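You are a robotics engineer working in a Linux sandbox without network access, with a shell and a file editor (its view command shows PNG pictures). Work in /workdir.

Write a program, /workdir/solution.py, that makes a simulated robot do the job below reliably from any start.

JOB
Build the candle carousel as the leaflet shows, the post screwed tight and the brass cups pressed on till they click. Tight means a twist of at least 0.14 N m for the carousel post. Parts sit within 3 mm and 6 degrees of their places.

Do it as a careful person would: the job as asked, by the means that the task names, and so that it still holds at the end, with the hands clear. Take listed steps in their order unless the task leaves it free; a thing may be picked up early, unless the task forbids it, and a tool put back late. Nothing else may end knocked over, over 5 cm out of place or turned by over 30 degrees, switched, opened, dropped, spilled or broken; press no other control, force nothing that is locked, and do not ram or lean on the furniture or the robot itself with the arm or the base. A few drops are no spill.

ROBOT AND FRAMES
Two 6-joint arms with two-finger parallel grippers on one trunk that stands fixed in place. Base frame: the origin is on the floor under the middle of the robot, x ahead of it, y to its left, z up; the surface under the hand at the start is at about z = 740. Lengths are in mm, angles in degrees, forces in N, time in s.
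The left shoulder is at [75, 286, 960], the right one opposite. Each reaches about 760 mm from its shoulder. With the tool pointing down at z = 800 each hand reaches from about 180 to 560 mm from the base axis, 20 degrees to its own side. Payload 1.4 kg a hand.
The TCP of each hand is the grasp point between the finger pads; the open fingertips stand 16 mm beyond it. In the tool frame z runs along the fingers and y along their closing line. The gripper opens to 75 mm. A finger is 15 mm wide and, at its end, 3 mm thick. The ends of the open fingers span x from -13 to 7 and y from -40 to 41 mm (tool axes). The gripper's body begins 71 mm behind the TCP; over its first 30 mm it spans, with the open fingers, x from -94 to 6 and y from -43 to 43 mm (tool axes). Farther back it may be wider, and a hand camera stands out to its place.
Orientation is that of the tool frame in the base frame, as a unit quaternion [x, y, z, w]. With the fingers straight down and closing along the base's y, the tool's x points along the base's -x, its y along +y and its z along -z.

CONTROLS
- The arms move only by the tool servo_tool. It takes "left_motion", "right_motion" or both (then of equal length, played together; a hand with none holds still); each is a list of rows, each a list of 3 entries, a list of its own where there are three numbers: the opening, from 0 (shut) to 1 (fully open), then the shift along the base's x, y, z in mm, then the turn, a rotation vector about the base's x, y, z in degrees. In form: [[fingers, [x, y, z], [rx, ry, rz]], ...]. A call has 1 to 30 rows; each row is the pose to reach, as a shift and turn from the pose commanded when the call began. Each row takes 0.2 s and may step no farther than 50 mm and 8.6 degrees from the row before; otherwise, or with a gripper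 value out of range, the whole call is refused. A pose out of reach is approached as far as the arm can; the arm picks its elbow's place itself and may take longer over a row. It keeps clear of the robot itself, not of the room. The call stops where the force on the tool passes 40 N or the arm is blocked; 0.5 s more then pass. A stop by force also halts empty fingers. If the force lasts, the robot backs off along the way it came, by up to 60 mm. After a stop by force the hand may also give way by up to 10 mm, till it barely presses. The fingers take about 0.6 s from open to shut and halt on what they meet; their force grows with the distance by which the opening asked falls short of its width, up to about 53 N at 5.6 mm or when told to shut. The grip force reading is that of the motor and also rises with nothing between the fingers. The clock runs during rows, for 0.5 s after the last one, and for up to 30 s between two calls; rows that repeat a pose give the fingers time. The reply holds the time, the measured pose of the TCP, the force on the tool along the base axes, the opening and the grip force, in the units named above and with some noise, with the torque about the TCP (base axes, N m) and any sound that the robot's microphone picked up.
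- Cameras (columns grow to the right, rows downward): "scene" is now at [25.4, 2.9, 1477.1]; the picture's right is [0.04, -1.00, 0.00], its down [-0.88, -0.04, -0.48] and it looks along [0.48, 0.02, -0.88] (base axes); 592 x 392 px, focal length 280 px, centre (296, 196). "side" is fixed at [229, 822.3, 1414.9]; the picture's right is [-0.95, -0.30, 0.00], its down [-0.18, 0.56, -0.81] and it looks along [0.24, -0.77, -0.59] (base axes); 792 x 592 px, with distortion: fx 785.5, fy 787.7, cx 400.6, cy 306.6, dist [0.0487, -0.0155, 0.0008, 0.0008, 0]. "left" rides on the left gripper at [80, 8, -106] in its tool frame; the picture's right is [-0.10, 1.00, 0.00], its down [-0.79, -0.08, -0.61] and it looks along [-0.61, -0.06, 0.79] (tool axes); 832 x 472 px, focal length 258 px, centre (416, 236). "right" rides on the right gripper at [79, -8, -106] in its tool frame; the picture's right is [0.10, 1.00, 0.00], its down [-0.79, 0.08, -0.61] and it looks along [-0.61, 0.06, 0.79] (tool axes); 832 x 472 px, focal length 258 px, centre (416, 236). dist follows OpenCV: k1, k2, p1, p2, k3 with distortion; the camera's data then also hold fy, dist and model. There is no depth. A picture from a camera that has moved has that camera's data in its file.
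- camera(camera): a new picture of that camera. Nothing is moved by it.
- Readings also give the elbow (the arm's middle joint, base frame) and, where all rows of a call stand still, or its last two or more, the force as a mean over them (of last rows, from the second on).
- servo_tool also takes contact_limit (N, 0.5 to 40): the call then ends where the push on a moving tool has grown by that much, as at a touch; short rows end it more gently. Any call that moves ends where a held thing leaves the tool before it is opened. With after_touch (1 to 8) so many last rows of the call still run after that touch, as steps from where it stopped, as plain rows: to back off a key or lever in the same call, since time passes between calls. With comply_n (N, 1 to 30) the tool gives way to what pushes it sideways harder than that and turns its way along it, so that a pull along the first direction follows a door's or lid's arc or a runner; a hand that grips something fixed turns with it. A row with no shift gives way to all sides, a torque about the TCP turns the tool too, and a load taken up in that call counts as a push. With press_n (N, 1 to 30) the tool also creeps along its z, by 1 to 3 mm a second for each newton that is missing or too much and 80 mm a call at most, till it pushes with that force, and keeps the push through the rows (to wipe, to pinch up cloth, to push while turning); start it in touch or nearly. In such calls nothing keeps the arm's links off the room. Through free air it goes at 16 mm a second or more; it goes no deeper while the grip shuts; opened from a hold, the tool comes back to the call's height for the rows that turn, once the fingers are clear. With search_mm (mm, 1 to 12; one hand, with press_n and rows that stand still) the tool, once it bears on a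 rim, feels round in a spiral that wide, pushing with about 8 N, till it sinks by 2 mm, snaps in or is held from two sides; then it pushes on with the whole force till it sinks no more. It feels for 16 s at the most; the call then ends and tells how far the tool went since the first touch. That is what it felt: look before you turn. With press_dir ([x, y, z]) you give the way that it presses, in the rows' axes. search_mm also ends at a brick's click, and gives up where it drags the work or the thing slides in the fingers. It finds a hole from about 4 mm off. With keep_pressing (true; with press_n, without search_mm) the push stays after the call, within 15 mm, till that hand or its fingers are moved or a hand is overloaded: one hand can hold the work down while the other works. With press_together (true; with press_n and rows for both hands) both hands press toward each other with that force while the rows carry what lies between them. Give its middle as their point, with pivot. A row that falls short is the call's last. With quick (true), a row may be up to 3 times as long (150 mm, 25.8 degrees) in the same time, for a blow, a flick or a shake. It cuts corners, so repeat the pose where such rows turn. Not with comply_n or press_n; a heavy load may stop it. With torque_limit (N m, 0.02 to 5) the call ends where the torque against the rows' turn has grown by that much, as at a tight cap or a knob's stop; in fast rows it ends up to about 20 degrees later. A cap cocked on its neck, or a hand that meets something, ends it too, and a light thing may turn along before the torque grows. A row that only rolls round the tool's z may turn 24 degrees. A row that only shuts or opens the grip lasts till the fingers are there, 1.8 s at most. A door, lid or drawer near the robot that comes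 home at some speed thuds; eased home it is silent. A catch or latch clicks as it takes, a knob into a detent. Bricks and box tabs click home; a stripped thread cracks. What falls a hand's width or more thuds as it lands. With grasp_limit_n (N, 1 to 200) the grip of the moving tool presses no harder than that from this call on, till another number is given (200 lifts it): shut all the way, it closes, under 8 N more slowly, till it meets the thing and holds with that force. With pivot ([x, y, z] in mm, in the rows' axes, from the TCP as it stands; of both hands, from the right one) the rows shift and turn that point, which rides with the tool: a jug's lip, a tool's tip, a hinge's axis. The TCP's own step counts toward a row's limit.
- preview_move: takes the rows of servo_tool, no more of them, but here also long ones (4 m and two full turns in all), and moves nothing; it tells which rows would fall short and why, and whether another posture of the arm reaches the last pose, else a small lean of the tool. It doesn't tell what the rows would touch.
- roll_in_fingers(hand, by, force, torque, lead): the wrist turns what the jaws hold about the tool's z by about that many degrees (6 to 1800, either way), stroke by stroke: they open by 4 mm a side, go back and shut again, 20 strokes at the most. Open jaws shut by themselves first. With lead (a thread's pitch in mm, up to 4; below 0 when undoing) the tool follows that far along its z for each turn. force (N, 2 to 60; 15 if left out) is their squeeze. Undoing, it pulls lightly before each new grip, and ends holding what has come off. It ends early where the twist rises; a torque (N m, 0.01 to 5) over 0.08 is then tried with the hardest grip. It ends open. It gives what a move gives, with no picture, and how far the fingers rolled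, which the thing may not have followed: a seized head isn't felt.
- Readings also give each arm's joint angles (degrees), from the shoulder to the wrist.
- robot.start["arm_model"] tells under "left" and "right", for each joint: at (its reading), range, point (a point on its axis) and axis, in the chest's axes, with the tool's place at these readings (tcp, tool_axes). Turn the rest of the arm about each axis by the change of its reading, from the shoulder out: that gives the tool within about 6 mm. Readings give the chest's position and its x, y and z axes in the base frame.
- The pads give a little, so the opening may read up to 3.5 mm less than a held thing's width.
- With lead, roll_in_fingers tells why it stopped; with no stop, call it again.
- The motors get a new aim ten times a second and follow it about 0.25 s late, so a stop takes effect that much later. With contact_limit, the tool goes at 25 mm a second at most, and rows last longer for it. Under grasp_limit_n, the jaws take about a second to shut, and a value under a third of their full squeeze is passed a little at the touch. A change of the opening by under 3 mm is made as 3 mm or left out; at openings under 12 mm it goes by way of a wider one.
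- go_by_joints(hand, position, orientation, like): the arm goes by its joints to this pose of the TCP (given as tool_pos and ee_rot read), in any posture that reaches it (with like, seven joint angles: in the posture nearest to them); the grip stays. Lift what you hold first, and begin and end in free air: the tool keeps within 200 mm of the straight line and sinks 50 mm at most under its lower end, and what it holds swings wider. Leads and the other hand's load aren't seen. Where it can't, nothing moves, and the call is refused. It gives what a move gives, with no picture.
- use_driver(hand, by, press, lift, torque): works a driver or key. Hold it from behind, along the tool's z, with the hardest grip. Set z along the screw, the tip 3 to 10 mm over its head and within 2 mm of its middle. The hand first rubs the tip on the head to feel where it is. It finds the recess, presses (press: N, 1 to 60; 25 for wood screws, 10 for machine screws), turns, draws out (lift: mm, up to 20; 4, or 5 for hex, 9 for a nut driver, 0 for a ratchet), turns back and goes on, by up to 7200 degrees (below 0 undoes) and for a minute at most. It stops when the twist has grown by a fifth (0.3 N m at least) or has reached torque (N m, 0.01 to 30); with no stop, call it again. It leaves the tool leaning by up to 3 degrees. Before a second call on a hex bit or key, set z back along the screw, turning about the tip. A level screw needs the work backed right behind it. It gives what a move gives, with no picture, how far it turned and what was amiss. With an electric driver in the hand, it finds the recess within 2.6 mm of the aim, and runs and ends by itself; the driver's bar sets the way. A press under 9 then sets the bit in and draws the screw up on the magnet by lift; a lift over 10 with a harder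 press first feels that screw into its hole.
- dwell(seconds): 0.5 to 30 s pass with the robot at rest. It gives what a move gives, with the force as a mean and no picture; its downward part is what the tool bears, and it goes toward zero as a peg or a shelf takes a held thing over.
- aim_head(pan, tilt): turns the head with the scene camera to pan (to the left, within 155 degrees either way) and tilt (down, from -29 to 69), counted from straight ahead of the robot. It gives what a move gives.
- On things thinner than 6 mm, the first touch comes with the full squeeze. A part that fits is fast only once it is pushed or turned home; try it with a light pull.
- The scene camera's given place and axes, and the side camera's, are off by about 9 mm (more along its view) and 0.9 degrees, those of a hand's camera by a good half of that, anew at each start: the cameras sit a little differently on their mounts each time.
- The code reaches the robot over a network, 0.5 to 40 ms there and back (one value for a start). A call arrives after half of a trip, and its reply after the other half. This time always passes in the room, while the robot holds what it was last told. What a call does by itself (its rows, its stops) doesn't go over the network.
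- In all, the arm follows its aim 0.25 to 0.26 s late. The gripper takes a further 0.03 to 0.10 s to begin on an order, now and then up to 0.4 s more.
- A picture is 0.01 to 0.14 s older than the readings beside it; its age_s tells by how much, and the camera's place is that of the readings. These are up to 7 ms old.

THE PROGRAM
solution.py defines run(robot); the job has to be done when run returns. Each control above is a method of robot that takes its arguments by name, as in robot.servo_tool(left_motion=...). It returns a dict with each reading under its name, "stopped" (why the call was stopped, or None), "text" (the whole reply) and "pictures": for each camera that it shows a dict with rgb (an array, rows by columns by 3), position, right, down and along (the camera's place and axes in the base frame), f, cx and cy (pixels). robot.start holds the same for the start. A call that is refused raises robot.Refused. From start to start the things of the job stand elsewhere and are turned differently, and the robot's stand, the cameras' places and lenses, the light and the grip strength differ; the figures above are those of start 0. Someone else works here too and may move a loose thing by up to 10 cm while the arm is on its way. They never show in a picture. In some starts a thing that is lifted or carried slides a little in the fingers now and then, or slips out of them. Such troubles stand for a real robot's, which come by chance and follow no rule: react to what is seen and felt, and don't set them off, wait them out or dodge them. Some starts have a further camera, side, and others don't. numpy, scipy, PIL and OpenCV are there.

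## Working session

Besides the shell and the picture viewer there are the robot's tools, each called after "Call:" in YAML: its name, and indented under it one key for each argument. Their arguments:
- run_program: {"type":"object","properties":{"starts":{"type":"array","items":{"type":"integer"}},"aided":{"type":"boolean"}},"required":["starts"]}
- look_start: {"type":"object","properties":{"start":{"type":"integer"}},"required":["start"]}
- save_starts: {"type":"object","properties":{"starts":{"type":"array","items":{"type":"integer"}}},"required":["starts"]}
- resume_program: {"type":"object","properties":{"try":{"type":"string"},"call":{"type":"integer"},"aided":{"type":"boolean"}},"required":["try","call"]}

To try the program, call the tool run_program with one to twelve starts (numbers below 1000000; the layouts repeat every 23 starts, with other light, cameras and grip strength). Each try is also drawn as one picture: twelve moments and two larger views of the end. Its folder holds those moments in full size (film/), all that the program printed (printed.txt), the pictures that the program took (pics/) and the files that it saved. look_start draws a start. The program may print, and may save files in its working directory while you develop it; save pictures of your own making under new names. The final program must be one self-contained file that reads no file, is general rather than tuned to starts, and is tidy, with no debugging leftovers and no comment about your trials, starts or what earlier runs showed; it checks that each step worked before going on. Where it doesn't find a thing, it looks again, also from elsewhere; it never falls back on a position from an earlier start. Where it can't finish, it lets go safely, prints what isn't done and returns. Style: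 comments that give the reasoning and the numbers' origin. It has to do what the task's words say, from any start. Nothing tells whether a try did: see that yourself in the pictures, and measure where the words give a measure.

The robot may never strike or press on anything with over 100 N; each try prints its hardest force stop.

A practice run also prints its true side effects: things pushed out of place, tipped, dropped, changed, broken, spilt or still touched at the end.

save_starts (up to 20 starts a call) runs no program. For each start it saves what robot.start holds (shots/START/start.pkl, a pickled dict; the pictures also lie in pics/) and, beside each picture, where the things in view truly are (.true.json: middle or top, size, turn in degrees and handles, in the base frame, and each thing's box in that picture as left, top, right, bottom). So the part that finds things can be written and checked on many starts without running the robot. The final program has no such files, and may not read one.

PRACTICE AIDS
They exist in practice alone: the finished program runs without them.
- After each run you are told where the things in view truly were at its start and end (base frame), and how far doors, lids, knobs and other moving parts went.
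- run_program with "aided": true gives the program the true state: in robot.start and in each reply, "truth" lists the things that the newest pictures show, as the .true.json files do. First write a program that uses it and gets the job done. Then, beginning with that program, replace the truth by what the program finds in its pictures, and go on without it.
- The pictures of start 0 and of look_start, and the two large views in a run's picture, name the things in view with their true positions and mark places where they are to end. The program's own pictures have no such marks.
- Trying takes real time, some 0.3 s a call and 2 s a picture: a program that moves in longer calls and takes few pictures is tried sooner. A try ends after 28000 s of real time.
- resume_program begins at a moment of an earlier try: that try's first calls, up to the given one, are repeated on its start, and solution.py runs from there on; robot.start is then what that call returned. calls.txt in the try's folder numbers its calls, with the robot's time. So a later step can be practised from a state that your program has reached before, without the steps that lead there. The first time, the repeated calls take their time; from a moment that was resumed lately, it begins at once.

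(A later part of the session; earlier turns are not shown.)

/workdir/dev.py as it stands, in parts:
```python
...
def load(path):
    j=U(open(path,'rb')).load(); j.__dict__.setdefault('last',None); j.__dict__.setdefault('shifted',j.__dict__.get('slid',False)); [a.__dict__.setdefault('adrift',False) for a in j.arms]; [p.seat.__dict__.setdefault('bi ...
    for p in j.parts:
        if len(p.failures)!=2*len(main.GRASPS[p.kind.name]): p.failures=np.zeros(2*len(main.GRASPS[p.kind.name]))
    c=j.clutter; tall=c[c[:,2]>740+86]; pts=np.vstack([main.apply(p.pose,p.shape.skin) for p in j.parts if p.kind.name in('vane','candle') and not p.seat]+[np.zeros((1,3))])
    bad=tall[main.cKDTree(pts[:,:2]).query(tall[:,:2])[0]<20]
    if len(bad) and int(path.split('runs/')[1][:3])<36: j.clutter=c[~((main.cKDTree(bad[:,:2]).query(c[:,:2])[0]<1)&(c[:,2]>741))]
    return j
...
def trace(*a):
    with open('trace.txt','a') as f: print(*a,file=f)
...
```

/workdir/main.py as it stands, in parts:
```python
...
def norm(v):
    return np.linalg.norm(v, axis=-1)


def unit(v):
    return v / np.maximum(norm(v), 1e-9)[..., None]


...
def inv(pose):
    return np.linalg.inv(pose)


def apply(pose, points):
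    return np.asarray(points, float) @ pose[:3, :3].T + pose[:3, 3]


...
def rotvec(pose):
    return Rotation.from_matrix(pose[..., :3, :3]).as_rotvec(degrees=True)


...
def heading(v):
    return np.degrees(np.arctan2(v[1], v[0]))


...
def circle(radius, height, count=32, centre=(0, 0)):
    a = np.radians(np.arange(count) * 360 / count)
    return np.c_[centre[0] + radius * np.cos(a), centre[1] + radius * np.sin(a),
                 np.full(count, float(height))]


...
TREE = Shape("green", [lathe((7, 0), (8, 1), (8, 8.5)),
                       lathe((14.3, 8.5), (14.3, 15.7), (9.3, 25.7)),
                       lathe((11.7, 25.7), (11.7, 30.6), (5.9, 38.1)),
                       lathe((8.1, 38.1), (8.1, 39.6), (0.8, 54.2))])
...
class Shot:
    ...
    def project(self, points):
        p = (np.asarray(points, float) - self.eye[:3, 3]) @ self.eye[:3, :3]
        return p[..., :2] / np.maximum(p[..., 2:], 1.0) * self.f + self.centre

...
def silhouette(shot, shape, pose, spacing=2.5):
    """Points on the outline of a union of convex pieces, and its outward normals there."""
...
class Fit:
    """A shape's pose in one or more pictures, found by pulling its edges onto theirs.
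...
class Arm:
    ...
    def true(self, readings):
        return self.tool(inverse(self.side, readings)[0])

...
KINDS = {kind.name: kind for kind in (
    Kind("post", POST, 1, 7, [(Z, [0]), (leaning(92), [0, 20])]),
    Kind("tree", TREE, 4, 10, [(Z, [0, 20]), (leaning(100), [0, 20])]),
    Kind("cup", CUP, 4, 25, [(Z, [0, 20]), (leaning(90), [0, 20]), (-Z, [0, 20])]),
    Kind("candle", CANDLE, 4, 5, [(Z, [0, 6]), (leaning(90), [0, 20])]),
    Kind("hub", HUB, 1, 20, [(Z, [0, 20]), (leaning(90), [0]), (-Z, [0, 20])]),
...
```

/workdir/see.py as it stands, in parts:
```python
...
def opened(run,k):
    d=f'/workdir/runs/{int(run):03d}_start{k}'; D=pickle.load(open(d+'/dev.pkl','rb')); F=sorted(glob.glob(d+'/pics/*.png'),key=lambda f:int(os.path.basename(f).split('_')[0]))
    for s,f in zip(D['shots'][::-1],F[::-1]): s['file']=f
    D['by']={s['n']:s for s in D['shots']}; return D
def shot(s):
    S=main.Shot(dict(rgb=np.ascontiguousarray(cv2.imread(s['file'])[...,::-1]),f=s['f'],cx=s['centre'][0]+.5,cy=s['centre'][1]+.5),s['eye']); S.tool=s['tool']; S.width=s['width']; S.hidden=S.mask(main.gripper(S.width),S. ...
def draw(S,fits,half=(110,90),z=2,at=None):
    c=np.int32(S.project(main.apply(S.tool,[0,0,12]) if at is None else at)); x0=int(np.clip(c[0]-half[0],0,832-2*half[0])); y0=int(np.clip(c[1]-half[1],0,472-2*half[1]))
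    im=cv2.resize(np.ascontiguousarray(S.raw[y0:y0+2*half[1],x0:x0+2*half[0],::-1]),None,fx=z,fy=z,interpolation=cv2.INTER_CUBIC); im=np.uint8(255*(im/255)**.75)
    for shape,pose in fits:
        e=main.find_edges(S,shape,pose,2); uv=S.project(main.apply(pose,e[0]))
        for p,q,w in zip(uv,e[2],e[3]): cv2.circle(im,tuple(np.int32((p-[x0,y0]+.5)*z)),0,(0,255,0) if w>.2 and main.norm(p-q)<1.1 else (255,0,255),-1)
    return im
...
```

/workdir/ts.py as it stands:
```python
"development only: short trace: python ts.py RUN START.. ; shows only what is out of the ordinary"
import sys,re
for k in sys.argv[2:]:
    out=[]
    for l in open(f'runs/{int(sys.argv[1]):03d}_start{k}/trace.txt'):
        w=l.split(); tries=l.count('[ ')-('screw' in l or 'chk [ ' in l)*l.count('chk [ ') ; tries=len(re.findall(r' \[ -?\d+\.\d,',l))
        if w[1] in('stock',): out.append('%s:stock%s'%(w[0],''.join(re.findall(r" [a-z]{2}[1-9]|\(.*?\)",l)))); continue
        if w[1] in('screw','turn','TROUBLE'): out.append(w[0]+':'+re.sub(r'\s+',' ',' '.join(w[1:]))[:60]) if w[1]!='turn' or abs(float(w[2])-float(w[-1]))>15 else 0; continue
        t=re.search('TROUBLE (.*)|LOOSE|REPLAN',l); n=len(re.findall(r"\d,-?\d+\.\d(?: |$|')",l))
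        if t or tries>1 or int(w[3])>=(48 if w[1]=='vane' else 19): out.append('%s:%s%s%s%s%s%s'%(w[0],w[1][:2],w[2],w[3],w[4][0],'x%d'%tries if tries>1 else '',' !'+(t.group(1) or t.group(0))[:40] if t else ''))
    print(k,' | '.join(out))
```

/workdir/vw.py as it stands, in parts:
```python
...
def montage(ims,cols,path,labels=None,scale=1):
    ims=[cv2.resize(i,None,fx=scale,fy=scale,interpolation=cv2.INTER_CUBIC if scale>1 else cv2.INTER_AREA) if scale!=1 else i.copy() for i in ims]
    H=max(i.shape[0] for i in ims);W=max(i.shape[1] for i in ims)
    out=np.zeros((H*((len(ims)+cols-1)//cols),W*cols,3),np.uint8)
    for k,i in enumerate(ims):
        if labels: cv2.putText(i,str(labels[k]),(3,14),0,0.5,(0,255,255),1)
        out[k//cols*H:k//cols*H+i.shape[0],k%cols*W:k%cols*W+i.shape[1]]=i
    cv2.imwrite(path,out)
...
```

```bash
cd /workdir; cp -r src src_046; python ts.py 46 79 80 58 59 60 63 65 66 67 68; grep -h "does not go" runs/046_*/trace.txt | cut -c1-1500
```

```text
79 50:stock po1 tr4 cu4 ca4 hu1 va6 | 92:screw [ 0.8 -0.8 3.8] | 241:trl3= !a tree slipped out of the left hand | 283:stock tr2 cu4 ca4 hu1 va6 | 373:cul5=x3 | 551:car28> | 595:car28> | 691:val288> | 857:val2=x4 | 971:val3= !REPLAN | 975:val13> !a vane slipped out of the left hand | 1017:stock va2 | 1017:val796> | 1057:val3=x2 | 1102:val231> !REPLAN | 1104:val110> | 1125:val2= !REPLAN | 1160:val2=x2 | 1238:stock
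80 50:stock po1 tr4 cu4 ca4 hu1 va6 | 90:screw [-33.5 -3.9 -0.1] | 189:screw [ 2.3 -1.1 1.9] | 311:trr2=x6 !a tree does not go into its seat | 454:stock tr1 cu4 ca4 hu1 va6 | 462:trl7=x6 !a tree does not go into its seat | 612:stock tr1 cu4 ca4 hu1 va6 | 960:var4=x2 | 1035:val789> | 1142:val789> | 1210:val78> | 1283:stock
58 50:stock po1 tr4 cu4 ca4 hu1 va6 | 89:screw [1.7 0.4 0.8] | 165:trl3= !a tree is not where it was | 199:stock tr4 cu4 ca4 hu1 va6 | 199:trl2=x6 !a tree does not go into its seat | 349:stock tr4 cu4 ca4 hu1 va6 | 532:cur5=x3 | 739:car26> | 804:cal5=x2 | 881:val3= !the rack came along with a vane | 927:stock va6 | 962:val3= !something keeps the fingers from a vane | 1003:stock va5 | 1224:val77> | 1242:val3= !REPLAN | 1276:val4=x4 | 1400:stock
59 50:stock po1 tr4 cu4 ca4 hu1 va6 | 91:screw [ 1.9 -0.2 0.4] | 251:trr3=x6 !a tree does not go into its seat | 394:stock tr1 cu4 ca4 hu1 va6 | 502:cur31> | 657:hur4=x2 | 952:val107> | 969:var2=x2 | 1049:stock
60 50:stock po1 tr4 cu4 ca4 hu1 va6 | 74:screw [ 0.8 -0.6 4.3] | 213:trr2= !a tree is not where it was | 247:stock tr2 cu4 ca4 hu1 va6('tree', 96) | 289:trr32> | 430:cur22> | 536:car27> | 586:car27> | 764:var77> | 782:val4=x2 | 1069:stock
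63 50:stock po1 tr4 cu4 ca4 hu1 va6 | 88:screw [-39. 1.9 1.4] | 186:screw [-0.5 -0.5 1.8] | 269:trr26> | 311:trr23> | 330:trr2=x2 | 565:car27> | 711:val4=x2 | 906:val348> | 982:stock
65 50:stock po1 tr4 cu4 ca4 hu1 va6 | 73:screw [31.7 4.8 2. ] | 160:screw [2.5 0.9 1.2] | 352:cur30> | 667:val126> | 734:val78> | 767:val2=x4 | 860:val127> !the left arm was stopped on its way: out | 902:stock va1 | 902:val127> | 992:stock
66 50:stock po1 tr4 cu4 ca4 hu1 va6 | 87:screw [ 0.8 -1.5 0.4] | 417:car4=x2 | 642:val1= !the rack came along with a vane | 689:stock va4 | 858:val9> !the rack came along with a vane | 905:stock va1 | 980:stock
67 50:stock po1 tr4 cu4 ca4 hu1 va6 | 90:screw [-34.6 -0.4 1.7] | 178:screw [-0.1 -0.1 2.6] | 379:cur5=x3 | 544:car27> | 737:val9=x2 | 800:val2=x2 | 977:stock
68 50:stock po1 tr4 cu4 ca4 hu1 va6 | 73:screw [-0.1 0.3 0.7] | 215:trr6> !a tree is not where it was | 249:stock tr1 cu4 ca4 hu1 va6 | 267:trl3=x3 | 444:cul7> !a cup slipped out of the left hand | 488:stock cu1 ca4 hu1 va6('cup', 94) | 488:cul36> | 508:cur4= !REPLAN | 511:cur19> | 706:val4=x2 | 879:var2=x2 | 947:var3= !the fingers closed to 0.0 mm on a vane | 992:stock va2 | 1097:var3= !REPLAN | 1100:var588> | 1181:stock
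199 tree l 2 =4.3 7s w28.1 -1.4,-3.5,44.6' -2.0,-0.5,41.2' -0.5,0.7,15.3' [ 0.7,-0.4,4.4 0.8,0.1,3.5 0.6,-0.3,3.2 0.8,0.2,3.4' 0.5,-0.9,3.7 0.6,-0.7,3.3 0.6,-0.9,4.0 0.8,0.3,3.3' 1.6,0.8,3.0 0.5,0.5,3.0 0.6,0.6,2.8 0.2,0.8,3.3' ] 0.2,0.8,3.3 1.0,0.7,3.5 0.1,0.9,20.8' 2.5,-0.6,20.6' [ 0.1,-0.5,5.6 0.4,0.8,3.0 0.1,0.6,3.3' 0.4,0.4,2.9 -0.0,0.5,3.3' 0.4,0.5,3.4 0.5,0.5,3.4 0.2,0.3,3.7 0.0,0.6,3.3' 0.4,0.7,3.0 0.1,0.5,3.4' 1.4,1.6,3.8 1.6,2.2,3.5 ] 1.6,2.2,3.5 1.9,2.4,3.8 -0.2,1.8,20.5' 2.4,-0.2,19.6' [ -0.7,2.3,10.0 -1.0,1.6,9.9 -0.6,3.1,9.2 -1.4,2.3,9.9' -0.9,2.0,10.0 -0.3,2.9,10.1 -1.4,0.7,10.4 -1.3,2.4,10.0' -0.6,3.1,9.6 -0.8,2.3,9.5 -0.8,1.8,9.5 ] -0.8,1.8,9.5 -1.4,3.5,10.0 -3.0,3.4,20.5' 0.4,-0.9,18.2' [ 1.6,-1.5,9.6 0.6,-0.7,8.6 0.9,0.8,4.2 0.2,0.3,4.5' -0.0,-1.6,3.6 0.3,-1.3,3.4 0.7,-0.6,3.5 0.2,0.2,3.1' 0.7,-0.5,3.1 0.8,0.3,3.1 0.7,0.2,2.8 0.2,0.3,3.3' ] 0.2,0.3,3.3 1.7,0.4,4.5 0.2,0.3,23.3' 0.9,-1.0,20.0' [ 1.3,2.3,5.0 1.5,2.3,4.2 1.3,2.6,3.5 0.1,0.9,3.0' 0.6,1.1,2.5 0.2,1.0,3.2' 1.0,1.5,3.5 1.1,1.3,3.4 0.4,1.1,3.3' 0.8,1.2,3.7 0.7,1.1,3.6 0.6,1.0,4.0 ] 0.6,1.0,4.0 0.5,0.7,4.1 -0.5,1.8,20.9' 3.0,-0.5,19.7' [ 1.4,-1.1,8.7 0.9,-0.8,7.1 -0.1,-1.3,3.3 0.3,0.1,3.2' 0.9,0.3,2.6 0.5,0.1,3.2' 0.6,0.1,3.5 0.9,0.0,3.5 0.4,0.2,3.2' 0.3,-0.2,3.1 1.0,0.3,2.9 0.4,0.0,3.4' 0.4,-0.5,3.9 ] 0.4,-0.5,3.9 0.9,0.6,3.7 0.0,0.6,21.9' TROUBLE a tree does not go into its seat
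251 tree r 3 =2.7 1s w27.9 2.1,-1.0,46.3' -1.2,-0.0,38.9' -1.9,-0.9,21.2' [ 2.2,0.5,11.9 2.3,0.4,12.1 2.0,0.7,11.9 2.2,0.5,12.5' 2.0,0.6,12.6 1.8,1.5,12.6 2.1,-0.4,12.5 2.1,0.5,12.6' 2.1,0.1,13.0 1.3,2.3,12.8 2.3,-0.2,13.1 ] 2.3,-0.2,13.1 3.3,-0.1,14.6 1.9,-0.8,22.0' 3.7,1.3,20.8' [ -0.6,0.8,6.2 -0.3,0.1,6.4 -0.5,-0.3,6.3 -0.8,-0.2,6.1' -0.9,0.5,6.5 -0.5,0.6,6.6 -0.9,0.3,6.6 -0.9,-0.2,6.1' -0.9,-0.3,6.6 -1.4,1.1,6.4 -0.7,-0.2,6.4 ] -0.7,-0.2,6.4 -2.0,-1.1,6.5 -3.9,-1.9,19.4' 3.8,0.8,24.2' [ -0.7,-0.9,5.9 -0.8,-0.2,6.4 -1.2,-0.6,6.3 -1.3,-0.4,6.2' -2.2,0.1,6.3 -1.2,-0.6,6.1 -0.8,-0.1,6.7 -1.2,-0.2,6.1' -1.0,-2.1,6.1 -1.1,-0.0,6.2 -0.8,-1.8,6.4 ] -0.8,-1.8,6.4 -1.5,-2.4,6.2 -5.1,-1.6,19.3' 2.0,0.2,20.8' [ 0.5,0.9,11.7 -0.4,-0.2,6.0 -0.1,-0.1,5.7 -0.7,-0.1,6.1' -0.3,-0.6,6.4 -0.6,0.5,6.5 -0.2,-1.3,6.5 -0.7,-0.0,6.1' -1.0,-0.5,6.1 -1.1,1.7,6.6 -0.9,-0.5,6.0 ] -0.9,-0.5,6.0 -1.7,0.0,6.9 -2.3,-1.1,20.6' 2.7,-1.5,19.3' [ -0.8,-1.4,13.2 -1.0,-1.2,13.0 -1.2,-1.0,12.9 -2.6,-2.8,12.7' -2.6,-2.5,12.6 -2.5,-2.2,12.5 -2.6,-1.9,12.5 -2.6,-2.6,12.5' -2.3,-2.4,12.5 -2.4,-2.2,12.5 -2.7,-2.1,12.8 ] -2.7,-2.1,12.8 -3.7,-3.1,13.8 -3.6,-1.6,21.0' 1.2,2.6,20.9' [ 3.7,0.7,12.2 4.0,0.6,12.2 3.9,0.3,11.9 2.6,0.5,12.6' 2.7,0.5,12.5 2.6,1.2,12.5 2.9,0.6,12.6 2.7,0.6,12.9' 2.6,0.1,12.5 2.3,1.8,12.7 2.9,0.3,12.7 ] 2.9,0.3,12.7 3.1,0.3,13.6 1.9,-0.5,20.1' TROUBLE a tree does not go into its seat
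311 tree r 2 =6.6 5s w27.9 -0.6,1.6,43.2' -3.6,2.2,37.5' -1.6,0.7,18.5' [ 0.6,2.0,6.3 2.1,-0.0,6.7 1.3,0.5,5.9 2.0,-1.1,9.9' 0.7,0.9,9.5 1.1,0.8,9.0 1.9,-0.4,9.0 1.9,-0.6,9.5' 0.7,1.7,8.5 2.1,0.0,8.8 1.3,0.9,8.4 ] 1.3,0.9,8.4 1.6,1.1,6.6 0.4,-2.0,22.3' 3.7,-1.5,23.0' 2.3,-0.2,16.9' [ 0.5,1.2,4.9 1.1,1.1,5.0 1.1,1.0,5.2 0.3,0.6,4.7' 1.1,-0.6,4.4 0.5,1.8,4.2 0.7,1.7,4.4 0.8,0.8,4.8' 1.7,-0.3,4.5 0.7,1.5,4.6 2.2,-0.4,4.9 ] 2.2,-0.4,4.9 1.5,0.3,4.6 -0.5,-0.9,18.0' 2.7,0.5,23.8' [ 2.1,1.1,8.6 2.2,1.0,8.4 2.3,-0.6,4.8 0.7,-0.1,4.9' 1.0,0.2,4.3 1.5,0.6,4.5 1.2,1.0,4.9 1.1,0.2,4.9' 1.3,0.7,4.3 1.4,0.9,4.6 1.4,0.6,4.3 ] 1.4,0.6,4.3 0.1,2.3,4.9 -1.1,-1.2,19.5' 3.4,2.8,24.5' -1.6,-1.4,10.8' [ 2.1,2.1,10.0 1.0,1.1,7.9 1.0,0.3,5.0 0.7,0.0,5.0' -0.5,2.6,4.4 0.6,1.0,4.2 0.5,2.2,4.6 0.9,0.1,5.0' 0.2,2.4,5.4 0.8,0.8,4.7 0.4,1.1,4.7 ] 0.4,1.1,4.7 1.2,1.3,5.4 0.9,0.1,21.4' 1.4,2.3,22.9' [ 2.0,-0.0,9.4 2.1,-0.2,9.1 2.4,0.1,8.8 1.5,-0.6,9.4' 2.0,0.4,9.4 2.1,0.3,9.3 1.8,0.6,9.5 1.4,-0.4,9.3' 1.5,0.3,8.4 1.9,0.3,8.8 1.6,0.3,8.9 ] 1.6,0.3,8.9 0.6,0.6,9.3 1.6,-3.1,20.6' 2.5,-2.0,21.3' [ -1.0,2.5,10.2 -1.2,3.2,10.5 0.0,0.9,10.1 -1.5,2.4,10.9' -0.0,0.9,6.8 -1.0,2.6,4.8 -0.3,2.0,5.1 0.2,0.2,4.8' -0.8,2.8,4.6 -0.3,2.3,4.5 -0.1,1.1,4.6 ] -0.1,1.1,4.6 0.4,2.6,5.3 0.3,0.5,18.9' TROUBLE a tree does not go into its seat
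462 tree l 7 =8.8 4s w27.5 1.7,4.9,41.6' -0.8,2.5,40.2' 1.3,-1.8,18.4' [ 0.5,-1.9,10.4 0.4,-3.4,9.9 1.1,-4.4,8.8 0.3,-4.9,8.8' 0.8,-4.3,7.9 1.4,-3.1,7.3 0.5,-4.3,7.3 0.7,-3.2,7.1' 1.9,-2.0,6.6 1.3,-3.6,6.6 1.3,-3.6,6.7 ] 1.3,-3.6,6.7 2.1,-3.5,7.8 -1.1,-1.2,15.3' 1.6,-1.4,17.5' [ 2.7,-2.2,11.4 3.3,-1.8,11.1 3.0,-3.5,10.6 2.9,-2.9,10.5' 2.1,-2.7,9.8 0.3,0.5,8.1 -1.9,-1.2,7.5 -1.8,-0.5,8.0' -2.1,-0.3,7.8 -0.2,0.0,8.6 -0.4,-1.8,8.5 ] -0.4,-1.8,8.5 -0.6,-1.1,10.1 -2.8,-1.0,22.8' 2.3,-3.7,25.0' -1.7,-1.4,14.7' [ 1.5,3.6,7.3 1.3,3.2,7.3 1.2,3.0,7.4 1.1,3.0,7.4' 1.6,3.1,7.7 1.9,4.0,7.5 -0.0,1.5,7.7 1.1,3.7,7.5' 1.8,3.0,8.0 2.3,3.9,7.5 1.5,2.6,7.4 ] 1.5,2.6,7.4 2.3,2.7,8.0 0.4,4.9,18.2' 3.5,-0.0,23.7' [ 1.9,0.1,9.7 2.2,-0.8,9.7 2.4,-1.5,9.1 1.6,-1.4,8.6' -0.0,0.4,7.0 0.1,2.0,6.2 -1.1,-0.3,6.4 -1.1,0.7,6.3' -0.9,0.6,5.9 -0.6,0.6,5.8 -1.1,0.1,5.8 ] -1.1,0.1,5.8 -1.6,-0.5,7.5 -4.7,1.7,18.8' 4.1,-1.0,22.1' -0.3,-0.7,13.4' [ -0.6,0.2,9.8 -0.5,-0.0,9.5 0.4,2.2,7.5 -1.8,0.2,7.4' -0.3,1.3,5.8 0.5,1.8,5.5 0.6,1.0,4.8 0.5,2.7,4.7' 0.8,2.7,4.6 1.0,2.2,4.6 0.7,2.1,4.4 ] 0.7,2.1,4.4 -0.7,0.2,3.5 -0.9,2.6,21.9' 5.3,1.9,24.1' -0.8,-0.7,14.8' [ 0.8,-2.6,12.9 0.5,-3.3,12.7 1.7,-3.1,10.6 1.1,-3.1,10.8' 2.0,-3.6,10.6 1.4,-3.1,9.5 1.4,-4.3,10.0 1.6,-3.4,9.7' 2.1,-2.9,9.5 1.9,-3.1,9.4 1.9,-3.6,9.4 ] 1.9,-3.6,9.4 1.3,-4.0,10.6 0.1,-3.0,20.6' TROUBLE a tree does not go into its seat
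```

```bash
cd /workdir; cat see.py | head -40; cat hd.py; cat fb.py; cat lg.py
```

```text
"development only: python see.py RUN START n1 n2 .. -> v/a.png with overlays; no numbers lists the shots"
import sys,glob,pickle,os,cv2,numpy as np,main,vw
np.set_printoptions(precision=1,suppress=True,linewidth=190)
def opened(run,k):
    d=f'/workdir/runs/{int(run):03d}_start{k}'; D=pickle.load(open(d+'/dev.pkl','rb')); F=sorted(glob.glob(d+'/pics/*.png'),key=lambda f:int(os.path.basename(f).split('_')[0]))
    for s,f in zip(D['shots'][::-1],F[::-1]): s['file']=f
    D['by']={s['n']:s for s in D['shots']}; return D
def shot(s):
    S=main.Shot(dict(rgb=np.ascontiguousarray(cv2.imread(s['file'])[...,::-1]),f=s['f'],cx=s['centre'][0]+.5,cy=s['centre'][1]+.5),s['eye']); S.tool=s['tool']; S.width=s['width']; S.hidden=S.mask(main.gripper(S.width),S.tool,2); return S
def draw(S,fits,half=(110,90),z=2,at=None):
    c=np.int32(S.project(main.apply(S.tool,[0,0,12]) if at is None else at)); x0=int(np.clip(c[0]-half[0],0,832-2*half[0])); y0=int(np.clip(c[1]-half[1],0,472-2*half[1]))
    im=cv2.resize(np.ascontiguousarray(S.raw[y0:y0+2*half[1],x0:x0+2*half[0],::-1]),None,fx=z,fy=z,interpolation=cv2.INTER_CUBIC); im=np.uint8(255*(im/255)**.75)
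    for shape,pose in fits:
        e=main.find_edges(S,shape,pose,2); uv=S.project(main.apply(pose,e[0]))
        for p,q,w in zip(uv,e[2],e[3]): cv2.circle(im,tuple(np.int32((p-[x0,y0]+.5)*z)),0,(0,255,0) if w>.2 and main.norm(p-q)<1.1 else (255,0,255),-1)
    return im
if __name__=='__main__':
    o=dict(a.split('=') for a in sys.argv[1:] if '=' in a); A=[a for a in sys.argv[1:] if '=' not in a]; ims=[]; lab=[]
    if len(A)==2:
        for s in opened(*A)['shots']:
            if s['tag']!='pictures': print(s['n'],s['arm'][0],s['tag'],*['%s %.2f/%d %s'%(f['shape'],f['share'],f['count'],main.gap(f['pose'],f['prior'])) for f in s['fits']])
        sys.exit()
    k=A[1]
    for a in A[2:]:
        if ':' in a: k,a=a.split(':')
        s=opened(A[0],k)['by'][int(a)]; last={f['shape']:f for f in s['fits']}; h=int(o.get('h',90))
        ims.append(draw(shot(s),[] if 'raw' in o else [(getattr(main,n),f['pose']) for n,f in last.items() if n!='?'],(min(int(h*1.2),416),min(h,236)),float(o.get('z',2)))); lab.append(f'{k}:{a}')
    vw.montage(ims,int(o.get('c',3)),'v/a.png',lab)
"development only: held fits in the tool frame: python hd.py RUN START from to"
from off import *
import see,sys
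D=see.opened(*sys.argv[1:3]); a,b=map(int,sys.argv[3:5])
for s in D['shots']:
    if a<=s['n']<=b and s['tag']!='pictures':
        F=[f for f in s['fits'] if f['shape']==s['fits'][0]['shape']]
        def d(p): h=inv(s['tool'])@p; return '%s p%.0f r%.0f'%(h[:3,3],heading([-h[2,2],h[0,2]]),np.degrees(np.arcsin(h[1,2])))
        print(s['n'],s['tag'][:5],F[0]['shape'],'prior',d(F[0]['prior']),*['| %s %.2f/%d'%(d(f['pose']),f['share'],f['count']) for f in F])
from off import *
import see,sys,vw
run,k,n0,a,b=map(int,sys.argv[1:6])
D=see.opened(run,k); j=ck(run,k,n0); own=[s for s in D['shots'] if a<=s['n']<=b and s['tag']=='pictures'][:14]
print([s['n'] for s in own])
shots=[see.shot(s) for s in own]; print('base',desc(j.base),'spot',spot_base(shots)[:2,3])
init=Fit.__init__
def i2(f,*a,**k): init(f,*a,**k); print('fit',len(a[0]),desc(f.pose),f.share,f.count)
Fit.__init__=i2
try: j.find_base(shots)
except Trouble as t: print(t)
vw.montage([np.ascontiguousarray(s.raw[::2,::2,::-1]) for s in shots],4,'v/a.png',[str(s['n']) for s in own])
"development only: python lg.py RUN START from to"
import sys,see,numpy as np,main
D=see.opened(*sys.argv[1:3]); a,b=map(int,sys.argv[3:5])
for n,name,k,r in D['log']:
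    if a<=n<=b and name!='camera':
        h=k.get('hand') or ('left' if 'left_motion' in k else 'right'); rows=k.get(h+'_motion'); extra=[l for l in r['text'].split('\n') if not l.startswith(('left_','right_','left j','right j','clock','chest','head'))]
        print(n,h[0],name[:5] if not rows else '%dx o%.0f %s'%(len(rows),rows[-1][0]*75,np.array(rows[-1][1])),{x:v for x,v in k.items() if 'motion' not in x and x not in('press_dir','hand')} or '','t%.1f'%r['clock'],np.array(r[h+'_tool_pos']),'F',np.array(r[h+'_contact_force']),'Mz',r[h+'_moment'][2],'w',r[h+'_gripper_width'],' | '.join(extra)[:int(sys.argv[5]) if len(sys.argv)>5 else 200])
```

```bash
cd /workdir; export OMP_NUM_THREADS=1 OPENBLAS_NUM_THREADS=1; python hd.py 46 58 199 240; python hd.py 46 59 251 290; python hd.py 46 80 311 350; python hd.py 46 80 462 500
```

```text
202 as_pl TREE prior [-20.8  -3.  102.5] p15 r-1 | [-19.8  -2.6 102.5] p15 r-1 0.94/49
205 as_pl TREE prior [-8.4  1.3 39.5] p15 r-0 | [-8.6  1.5 40.2] p15 r-0 0.97/73
213 obser TREE prior [-4.5  0.  25.7] p15 r0 | [-4.5  0.  25.2] p14 r0 0.76/50 | [-6.  -0.1 25.4] p21 r0 0.51/45 | [-2.9  0.4 21.7] p16 r-1 0.96/51
215 obser TREE prior [-2.9  0.4 21.7] p16 r-1 | [-2.9  0.6 21.6] p16 r-1 0.94/49
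217 obser TREE prior [-2.9  0.4 21.7] p16 r-1 | [-2.9  0.5 21.5] p16 r-1 0.90/49
221 obser TREE prior [-2.9  0.4 21.7] p16 r-1 | [-2.9  0.4 21.6] p16 r-1 0.94/49
225 obser TREE prior [-2.9  0.4 21.7] p16 r-1 | [-2.9  0.5 21.6] p16 r-1 0.94/47
229 obser TREE prior [-2.9  0.4 21.7] p16 r-1 | [-3.   0.6 21.7] p16 r-1 0.90/48
232 obser TREE prior [-2.9  0.4 21.7] p16 r-1 | [-3.   0.4 21.5] p16 r-1 0.96/47
234 obser TREE prior [-2.9  0.4 21.7] p16 r-1 | [-3.   0.5 21.5] p17 r-1 0.96/48
237 obser TREE prior [-2.9  0.4 21.7] p16 r-1 | [-2.9  0.6 21.6] p16 r-1 0.96/48
239 obser TREE prior [-2.9  0.4 21.7] p16 r-1 | [-3.   0.5 21.6] p16 r-1 0.91/47
253 as_pl TREE prior [  2.3  -0.3 105.2] p-0 r-0 | [  1.5   2.1 106.4] p0 r-0 0.94/63
256 as_pl TREE prior [-0.8 -0.6 39.4] p0 r0 | [ 0.3 -2.1 37.6] p0 r0 0.90/80
265 obser TREE prior [-0.8  0.  24.5] p0 r0 | [-0.9  0.  23.9] p-0 r0 0.78/55 | [ 0.5 -0.1 18.9] p3 r-0 0.92/50 | [ 0.5 -0.1 18.9] p4 r-0 0.92/50
267 obser TREE prior [-0.8  0.  24.5] p0 r-0 | [-0.8 -0.1 23.9] p-1 r0 0.78/55 | [ 0.5 -0.2 19. ] p3 r-0 0.90/52 | [ 0.6 -0.2 19. ] p3 r-0 0.90/51
269 obser TREE prior [-0.8  0.  24.5] p0 r-0 | [-0.8 -0.  24. ] p-1 r0 0.75/55 | [ 0.8 -0.2 18.4] p4 r-0 0.92/50 | [ 0.8 -0.2 18.3] p4 r-0 0.92/50
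273 obser TREE prior [ 0.8 -0.2 18.4] p4 r-0 | [ 0.8 -0.2 18.3] p4 r-0 0.92/50
277 obser TREE prior [ 0.8 -0.2 18.4] p4 r-0 | [ 0.8 -0.2 18.3] p4 r-0 0.92/50
283 obser TREE prior [ 0.8 -0.2 18.4] p4 r-0 | [ 0.9 -0.2 18.2] p4 r-0 0.94/51
285 obser TREE prior [ 0.8 -0.2 18.4] p4 r-0 | [ 0.8 -0.3 18.1] p4 r-0 0.92/50
289 obser TREE prior [ 0.8 -0.2 18.4] p4 r-0 | [ 0.6 -0.2 18.4] p4 r-0 0.92/50
313 as_pl TREE prior [-23.7  -1.2 100.4] p15 r0 | [-23.6  -0.3 101. ] p15 r0 0.84/51 | [-23.5  -0.3 100.6] p15 r0 0.87/52
316 as_pl TREE prior [-7.5 -0.  38.2] p15 r0 | [-8.8  0.3 39.4] p15 r0 0.99/80
321 obser TREE prior [-2.   0.  24.4] p15 r0 | [-1.5 -0.1 24.1] p13 r-0 0.76/51 | [ 0.2 -0.3 20.1] p15 r1 0.87/54 | [ 0.2 -0.3 20.1] p15 r1 0.89/54
323 obser TREE prior [-2.  -0.  24.4] p15 r-0 | [-1.5 -0.1 24.1] p13 r-0 0.77/52 | [ 0.2 -0.2 20.2] p15 r1 0.87/54 | [ 0.2 -0.3 20.3] p15 r1 0.87/53
325 obser TREE prior [-2.   0.  24.4] p15 r0 | [-1.4 -0.1 24.1] p13 r-0 0.79/52 | [ 0.1 -0.2 20.6] p14 r1 0.89/54 | [ 0.1 -0.2 20.5] p14 r1 0.89/54
329 obser TREE prior [-2.   0.  24.4] p15 r0 | [-2.  -0.3 24.2] p14 r0 0.75/51 | [-0.1 -0.7 19.5] p17 r2 0.94/53 | [-0.1 -0.7 19.3] p17 r1 0.94/53
333 obser TREE prior [-0.1 -0.7 19.5] p17 r2 | [-0.2 -0.8 19.3] p17 r2 0.96/51
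339 obser TREE prior [-0.1 -0.7 19.5] p17 r2 | [ 0.2 -0.4 19.5] p16 r1 0.91/53
341 obser TREE prior [-0.1 -0.7 19.5] p17 r2 | [-0.2 -0.7 19.5] p17 r2 0.92/53
343 obser TREE prior [-0.1 -0.7 19.5] p17 r2 | [-0.3 -0.8 19.3] p17 r2 0.96/53
347 obser TREE prior [-0.1 -0.7 19.5] p17 r2 | [-0.1 -0.7 19.4] p17 r2 0.84/51 | [ 0.3 -0.8 18.4] p17 r2 0.85/54 | [ 0.3 -0.8 18.4] p17 r2 0.83/54
465 as_pl TREE prior [51.5 -0.7 80.4] p-38 r-0 | [52.  -0.6 78.8] p-38 r-0 0.82/90 | [52.2 -0.5 78.6] p-38 r-0 0.85/93
468 as_pl TREE prior [19.9  0.8 38.1] p-38 r-0 | [20.4 -0.2 39.7] p-38 r-0 0.86/98
477 obser TREE prior [13.2  0.  23.9] p-38 r-0 | [13.2  0.2 23.2] p-39 r-0 0.59/83 | [16.7  0.4 19.4] p-46 r-1 0.77/86 | [16.7  0.4 19.5] p-46 r-1 0.76/87
479 obser TREE prior [13.2  0.  23.9] p-38 r-0 | [12.8  0.2 23.4] p-38 r-0 0.54/82 | [15.6  0.5 20.8] p-39 r-0 0.68/81 | [16.5  0.5 19.7] p-45 r-1 0.75/87
481 obser TREE prior [13.2  0.  23.9] p-38 r-0 | [11.9  0.1 23.7] p-38 r-0 0.58/79 | [16.1  0.5 20.1] p-47 r-1 0.60/85 | [16.1  0.5 20.1] p-47 r-1 0.60/85
485 obser TREE prior [13.2  0.  23.9] p-38 r-0 | [12.   0.1 23.7] p-38 r-0 0.59/80 | [13.9  0.1 22.2] p-43 r-0 0.58/84 | [12.2 -0.  23.7] p-39 r-0 0.60/85
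489 obser TREE prior [13.2  0.  23.9] p-38 r-0 | [12.   0.1 23.7] p-38 r-0 0.60/80 | [11.6  0.  24.2] p-38 r-0 0.59/83 | [11.6  0.  24.2] p-38 r-0 0.59/83
495 obser TREE prior [13.2  0.  23.9] p-38 r-0 | [12.2  0.1 23.5] p-38 r-0 0.60/80 | [16.   0.6 20. ] p-46 r-1 0.62/86 | [16.   0.6 20.1] p-46 r-1 0.62/86
497 obser TREE prior [13.2  0.  23.9] p-38 r-0 | [11.9  0.1 23.7] p-38 r-0 0.58/79 | [15.9  0.4 20.2] p-46 r-1 0.59/86 | [16.   0.4 20.2] p-46 r-1 0.60/86
```

```bash
cd /workdir; export OMP_NUM_THREADS=1 OPENBLAS_NUM_THREADS=1; cat > t.py <<'EOF'
from off import *
import see,vw
ims=[];lab=[]
for k,n in ((58,213),(59,265),(80,321),(80,477)):
    s=see.opened(46,k)['by'][n]; S=see.shot(s); F=[f for f in s['fits'] if f['shape']=='TREE']
    for f in (F[0],F[-1]):
        ims.append(see.draw(S,[(TREE,f['pose'])],(50,50),4,at=apply(F[0]['pose'],[0,0,25]))); lab.append('%d %.2f'%(k,f['share']))
vw.montage(ims,4,'v/a.png',lab)
EOF
python t.py
```

```text
(no output)
```

View /workdir/v/a.png

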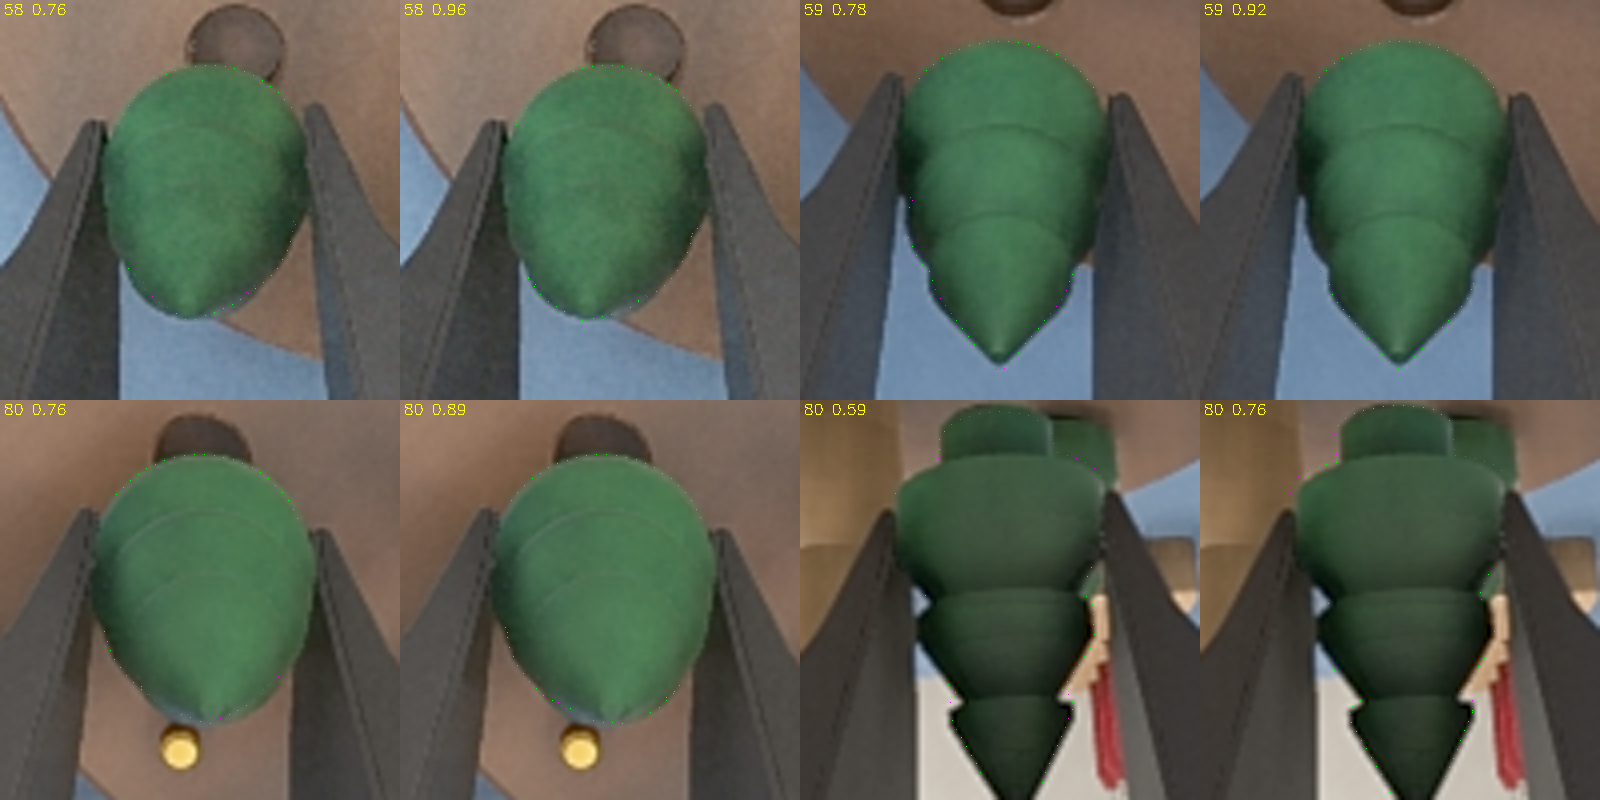

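```bash
cd /workdir; ls shots | head -30 | tr '\n' ' '; python - <<'EOF'
import json,glob
seen={}
for f in sorted(glob.glob('shots/*/pics/*scene*.true.json')):
    d=json.load(open(f))
    L=d if isinstance(d,list) else d.get('things',d)
    for t in L:
        seen.setdefault(t['name'],set()).add(tuple(t.get('size',())))
for k,v in seen.items(): print(k,list(v)[:8])
EOF
cat hb.py; cat hb5.py; cat hb6.py
```

```text
0 1 10 11 12 13 14 15 16 17 18 19 2 20 21 22 3 4 5 6 7 8 9 carousel base [(200.0, 200.0, 34.0)]
red taper candle [(14.0, 14.0, 78.0)]
wax fir tree [(29.0, 29.0, 56.0)]
rotor hub [(56.0, 56.0, 31.0)]
rotor vane [(100.0, 34.0, 30.0)]
"development only: collect carries that ended in a seat: python hb.py RUN START.."
from off import *
import see,sys,pickle,re
out=[]
NAME=dict(tree='TREE',cup='CUP',candle='CANDLE',hub='HUB',vane='VANE',post='POST')
for k in sys.argv[2:]:
    run=sys.argv[1]; D=see.opened(run,k); L=[l for l in open(f'runs/{int(run):03d}_start{k}/trace.txt')]
    ns=[int(l.split()[0]) for l in L]+[10**6]
    for l,a,b in zip(L,ns,ns[1:]):
        w=l.split()
        if w[1] not in NAME or 'chk' not in l or 'LOOSE' in l or 'TROUBLE' in l: continue
        S=[s for s in D['shots'] if a<s['n']<=b and s['tag']=='observe']
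        if not S: continue
        bearer,homes=FITS[w[1]][:2]
        for s in S:
            held=[f for f in s['fits'] if f['shape']==NAME[w[1]]]
            want={None:'BASE','cup':'CUP','post':'POST','hub':'SLOTTED_HUB'}[bearer]
            B=max([f for f in s['fits'] if f['shape']==want],key=lambda f:f['share'])['pose']
            s['seat']=min((B@h for h in homes),key=lambda p:norm((p-held[0]['pose'])[:2,3])); s['held']=held
        out.append(dict(kind=w[1],k=k,n=a,grasp=int(w[3]),shots=S,tries=len(re.findall(r' \[ -?\d+\.\d,',l))))
pickle.dump(out,open(f'carries_{run}.pkl','wb')); print(len(out))
from off import *
import see,sys
for k in sys.argv[2:]:
    D=see.opened(sys.argv[1],k); prev=None
    for s in D['shots']:
        if s['tag'] not in('observe','set_down','carry'): prev=None if s['tag']!='pictures' else prev; continue
        F=[f for f in s['fits'] if f['shape']==s['fits'][0]['shape']]; shape=getattr(main,F[0]['shape'])
        T=inv(s['tool']); first=prev is None; p0=T@F[0]['prior'] if first else prev
        best=max(F[1:],key=lambda f:f['share']) if len(F)>1 else None; ok=best and best['share']>F[0]['share']+.12
        eye=(T@s['eye'])[:3,3]
        def d(p):
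            pts=shape.corners[::7]; a,b=apply(p0,pts),apply(T@p,pts); ua,ub=unit(a-eye),unit(b-eye)
            return 'px %.1f along %.1f pitch %.0f'%(258*norm(ua-ub).mean(),(norm(b-eye)-norm(a-eye)).mean(),rotvec(T@p@inv(p0))[1])
        if ok: print(k,s['n'],F[0]['shape'],'FIRST' if first else '     ','%.2f'%F[0]['share'],d(F[0]['pose']),'| %.2f'%best['share'],d(best['pose']))
        prev=T@(best if ok else F[0])['pose']
from off import *
import pickle,collections,sys
C=pickle.load(open(f'carries_{sys.argv[1]}.pkl','rb'))
for kind in ('vane','candle','cup','tree'):
  G=collections.defaultdict(list); foot=np.array([0,0,KINDS[kind].shape.corners[:,2].min()])
  for c in C:
    if c['kind']!=kind: continue
    s=c['shots'][-1]; p=s['seat'][:3,:3]@(apply(inv(s['seat'])@s['held'][0]['pose'],foot)-foot); h=unit((s['seat']-s['eye'])[:2,3])
    G[c['k'],s['arm'][0]].append((p[:2]@h,c['grasp'],c['tries']))
  print(kind,*['\n  %s%s '%k+' '.join('%.1f(g%d%s)'%(a,b,'x%d'%t if t>1 else '') for a,b,t in v) for k,v in G.items()] if kind in('vane','candle') else '')
  A=np.array([x[0] for v in G.values() for x in v]); m=np.median(A)
  for w in (0,.3,.5,.7):
    E=[]
    for v in G.values():
        b=m
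        for x in v: E.append(x[0]-b); b+=w*(x[0]-b)
    print(' w',w,'median %.2f rms %.2f, >1.3: %d of %d'%(m,np.sqrt(np.mean(np.square(E))),(np.abs(E)>1.3).sum(),len(E)))
```

```bash
cd /workdir; export OMP_NUM_THREADS=1 OPENBLAS_NUM_THREADS=1; diff <(sed -n '/def feel_held/,/def find_seat/p' src_045/j_handle.py) <(sed -n '/def feel_held/,/def find_seat/p' src/j_handle.py); cat > hb7.py <<'EOF'
"first held picture of each carry: narrow and wide fit, and the height at which it ended"
from off import *
import see,sys,re
run=sys.argv[1]
for k in sys.argv[2:]:
    D=see.opened(run,k); L=[l for l in open(f'runs/{int(run):03d}_start{k}/trace.txt')]; ns=[int(l.split()[0]) for l in L]+[10**6]
    for l,a,b in zip(L,ns,ns[1:]):
        if l.split()[1] not in KINDS: continue
        last=re.findall(r"(-?\d+\.\d)'? (?:P\d+!? -?\d+ )?(?:-?\d+\.\d,-?\d+\.\d,-?\d+\.\d'? )?chk",l)
        for s in D['shots']:
            if not(a<s['n']<=b and s['tag'] in('observe','set_down')): continue
            F=[f for f in s['fits'] if f['shape']==s['fits'][0]['shape']]; shape=getattr(main,F[0]['shape'])
            if len(F)<2: continue
            best=max(F[1:],key=lambda f:f['share']); 
            if best['share']<=F[0]['share']+.07+.4*(1-F[0]['share']): continue
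            T=inv(s['tool']); p0=T@F[0]['prior']; eye=(T@s['eye'])[:3,3]
            def d(p):
                pts=shape.corners[::7]; a,b=apply(p0,pts),apply(T@p,pts); ua,ub=unit(a-eye),unit(b-eye)
                return 'px %.1f along %.1f %s pitch %.0f'%(258*norm(ua-ub).mean(),(norm(b-eye)-norm(a-eye)).mean(),(b-a).mean(0),rotvec(T@p@inv(p0))[1])
            print(k,s['n'],F[0]['shape'],l.split()[3],'%.2f'%F[0]['share'],d(F[0]['pose']),'| %.2f'%best['share'],d(best['pose']),'end',last)
EOF
python hb7.py 46 79 80 58 59 60 63 65 66 67 68
```

```text
11c11
<         if fit.share < 0.7:
---
>         if fit.share < 0.85:
21c21,22
<             if other.share > fit.share + 0.12:
---
>             # A freer fit always does somewhat better; a true slide mends most of what is amiss.
>             if other.share > fit.share + 0.07 + 0.4 * (1 - fit.share):
79 451 CUP 5 0.71 px 1.1 along 0.4 [ 0.3 -0.1  0.7] pitch 0 | 0.91 px 1.1 along 1.3 [-0.2 -0.2  1.4] pitch -1 end ['-4.1']
79 628 CANDLE 5 0.68 px 0.3 along -0.0 [ 0.   0.2 -0. ] pitch 0 | 0.91 px 2.4 along 4.0 [-1.7  0.2  3.9] pitch -0 end ['-0.5']
80 304 TREE 2 0.65 px 1.4 along -0.3 [-0.2 -0.  -0.6] pitch 2 | 0.90 px 1.7 along -4.2 [ 1.9  0.1 -3.8] pitch 0 end []
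80 329 TREE 2 0.75 px 1.1 along -0.1 [-0.3 -0.3 -0.3] pitch 1 | 0.94 px 2.0 along -5.3 [ 2.5 -0.1 -4.8] pitch -1 end []
58 213 TREE 2 0.76 px 1.4 along -0.3 [-0.4  0.1 -0.7] pitch 1 | 0.96 px 2.1 along -4.2 [ 1.8  0.1 -3.9] pitch -1 end []
58 708 CANDLE 5 0.45 px 0.4 along -0.0 [-0.2  0.1 -0.2] pitch 0 | 0.75 px 2.9 along 2.7 [-0.3 -0.3  3.2] pitch -1 end ['-0.4']
59 269 TREE 3 0.75 px 1.1 along -0.2 [-0.3  0.  -0.5] pitch 1 | 0.92 px 2.2 along -6.8 [ 3.1 -0.2 -6.1] pitch -4 end []
59 570 CANDLE 5 0.55 px 0.8 along -0.1 [-0.2  0.2 -0.4] pitch 0 | 0.85 px 1.9 along 0.7 [ 0.4 -0.   1.2] pitch -1 end ['-0.2']
60 317 TREE 2 0.80 px 1.6 along -0.2 [-0.5  0.1 -0.7] pitch 1 | 0.96 px 2.2 along -3.6 [ 1.4  0.1 -3.5] pitch -1 end ['2.5']
60 365 CUP 4 0.58 px 4.8 along -0.1 [ 2.2 -0.5  1.6] pitch -0 | 0.98 px 5.9 along 3.5 [ 0.6 -0.3  4.8] pitch -1 end ['-2.1']
60 618 CANDLE 5 0.58 px 0.5 along -0.0 [0.2 0.2 0. ] pitch 1 | 0.89 px 2.7 along 4.1 [-1.7  0.2  4. ] pitch 0 end ['-0.3']
60 649 HUB 5 0.57 px 5.3 along -0.1 [ 2.5 -0.   1.5] pitch -3 | 1.00 px 7.3 along 3.0 [ 1.6 -0.1  4.8] pitch -0 end ['1.8']
63 644 CANDLE 5 0.74 px 0.4 along 0.1 [-0.1  0.2  0.2] pitch -0 | 0.92 px 2.5 along 4.2 [-1.7 -0.1  4.2] pitch -1 end ['-0.9']
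66 251 TREE 2 0.78 px 0.4 along -0.2 [ 0.1  0.1 -0.2] pitch 1 | 0.94 px 1.0 along -3.4 [ 1.9  0.2 -2.9] pitch -1 end ['2.0']
67 629 CANDLE 5 0.82 px 0.7 along 0.2 [0.2 0.2 0.3] pitch 0 | 0.98 px 2.8 along 3.3 [-0.8 -0.1  3.7] pitch -1 end ['0.2']
68 286 TREE 3 0.84 px 0.1 along -0.3 [ 0.2  0.  -0.2] pitch -0 | 0.98 px 1.1 along -3.8 [ 2.1  0.2 -3.2] pitch -3 end []
68 349 TREE 2 0.78 px 1.1 along -0.4 [ 0.6 -0.  -0.1] pitch 2 | 0.96 px 1.2 along -3.9 [ 2.7  0.1 -2.9] pitch -0 end ['2.3']
```

```bash
cd /workdir; export OMP_NUM_THREADS=1 OPENBLAS_NUM_THREADS=1; cat > tm.py <<'EOF'
"development only: fit the tree's profile to held and close pictures"
from off import *
import see,sys,pickle,glob,vw
V=[]
for run,ks in ((45,range(46,56)),(46,(79,80,58,59,60,63,65,66,67,68))):
  for k in ks:
    D=see.opened(run,k); prev=None
    for s in D['shots']:
        if s['fits'] and s['fits'][0]['shape']=='TREE':
            if s['tag']=='observe' and prev is not None and prev['tag']=='as_planned':
                V.append(('held',s,s['fits'][0]['prior'])); V.append(('close',prev,max(prev['fits'],key=lambda f:f['share'])['pose']))
            prev=s
        elif s['tag']!='pictures': prev=None
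V+= [('held',see.opened(46,80)['by'][n],see.opened(46,80)['by'][477]['fits'][0]['prior']) for n in (477,)]
pickle.dump(V,open('tv.pkl','wb')); print(len(V))
ims=[];lab=[]
for t,s,p in V:
    h=inv(s['tool'])@p; pitch=heading([-h[2,2],h[0,2]])
    if pitch<-10 and len(ims)<3:
        S=see.shot(s); f=Fit([S],TREE,p,[.8,.5,.8,.7,2,.7],(5,3,2,2),axes=s['tool'])
        c=np.int32(S.project(apply(p,[0,0,30]))); x0,y0=c-[45,65]; z=8
        im=cv2.resize(np.ascontiguousarray(S.raw[y0:y0+130,x0:x0+90,::-1]),None,fx=z,fy=z,interpolation=cv2.INTER_CUBIC); im=np.uint8(255*(im/255)**.6)
        for q in S.project(apply(f.pose,silhouette(S,TREE,f.pose,1)[0])): cv2.circle(im,tuple(np.int32((q-[x0,y0]+.5)*z)),1,(255,0,255),-1)
        ims.append(im); lab.append('%s %.0f'%(t,pitch))
vw.montage(ims,3,'v/a.png',lab)
EOF
python tm.py
```

```text
175
```

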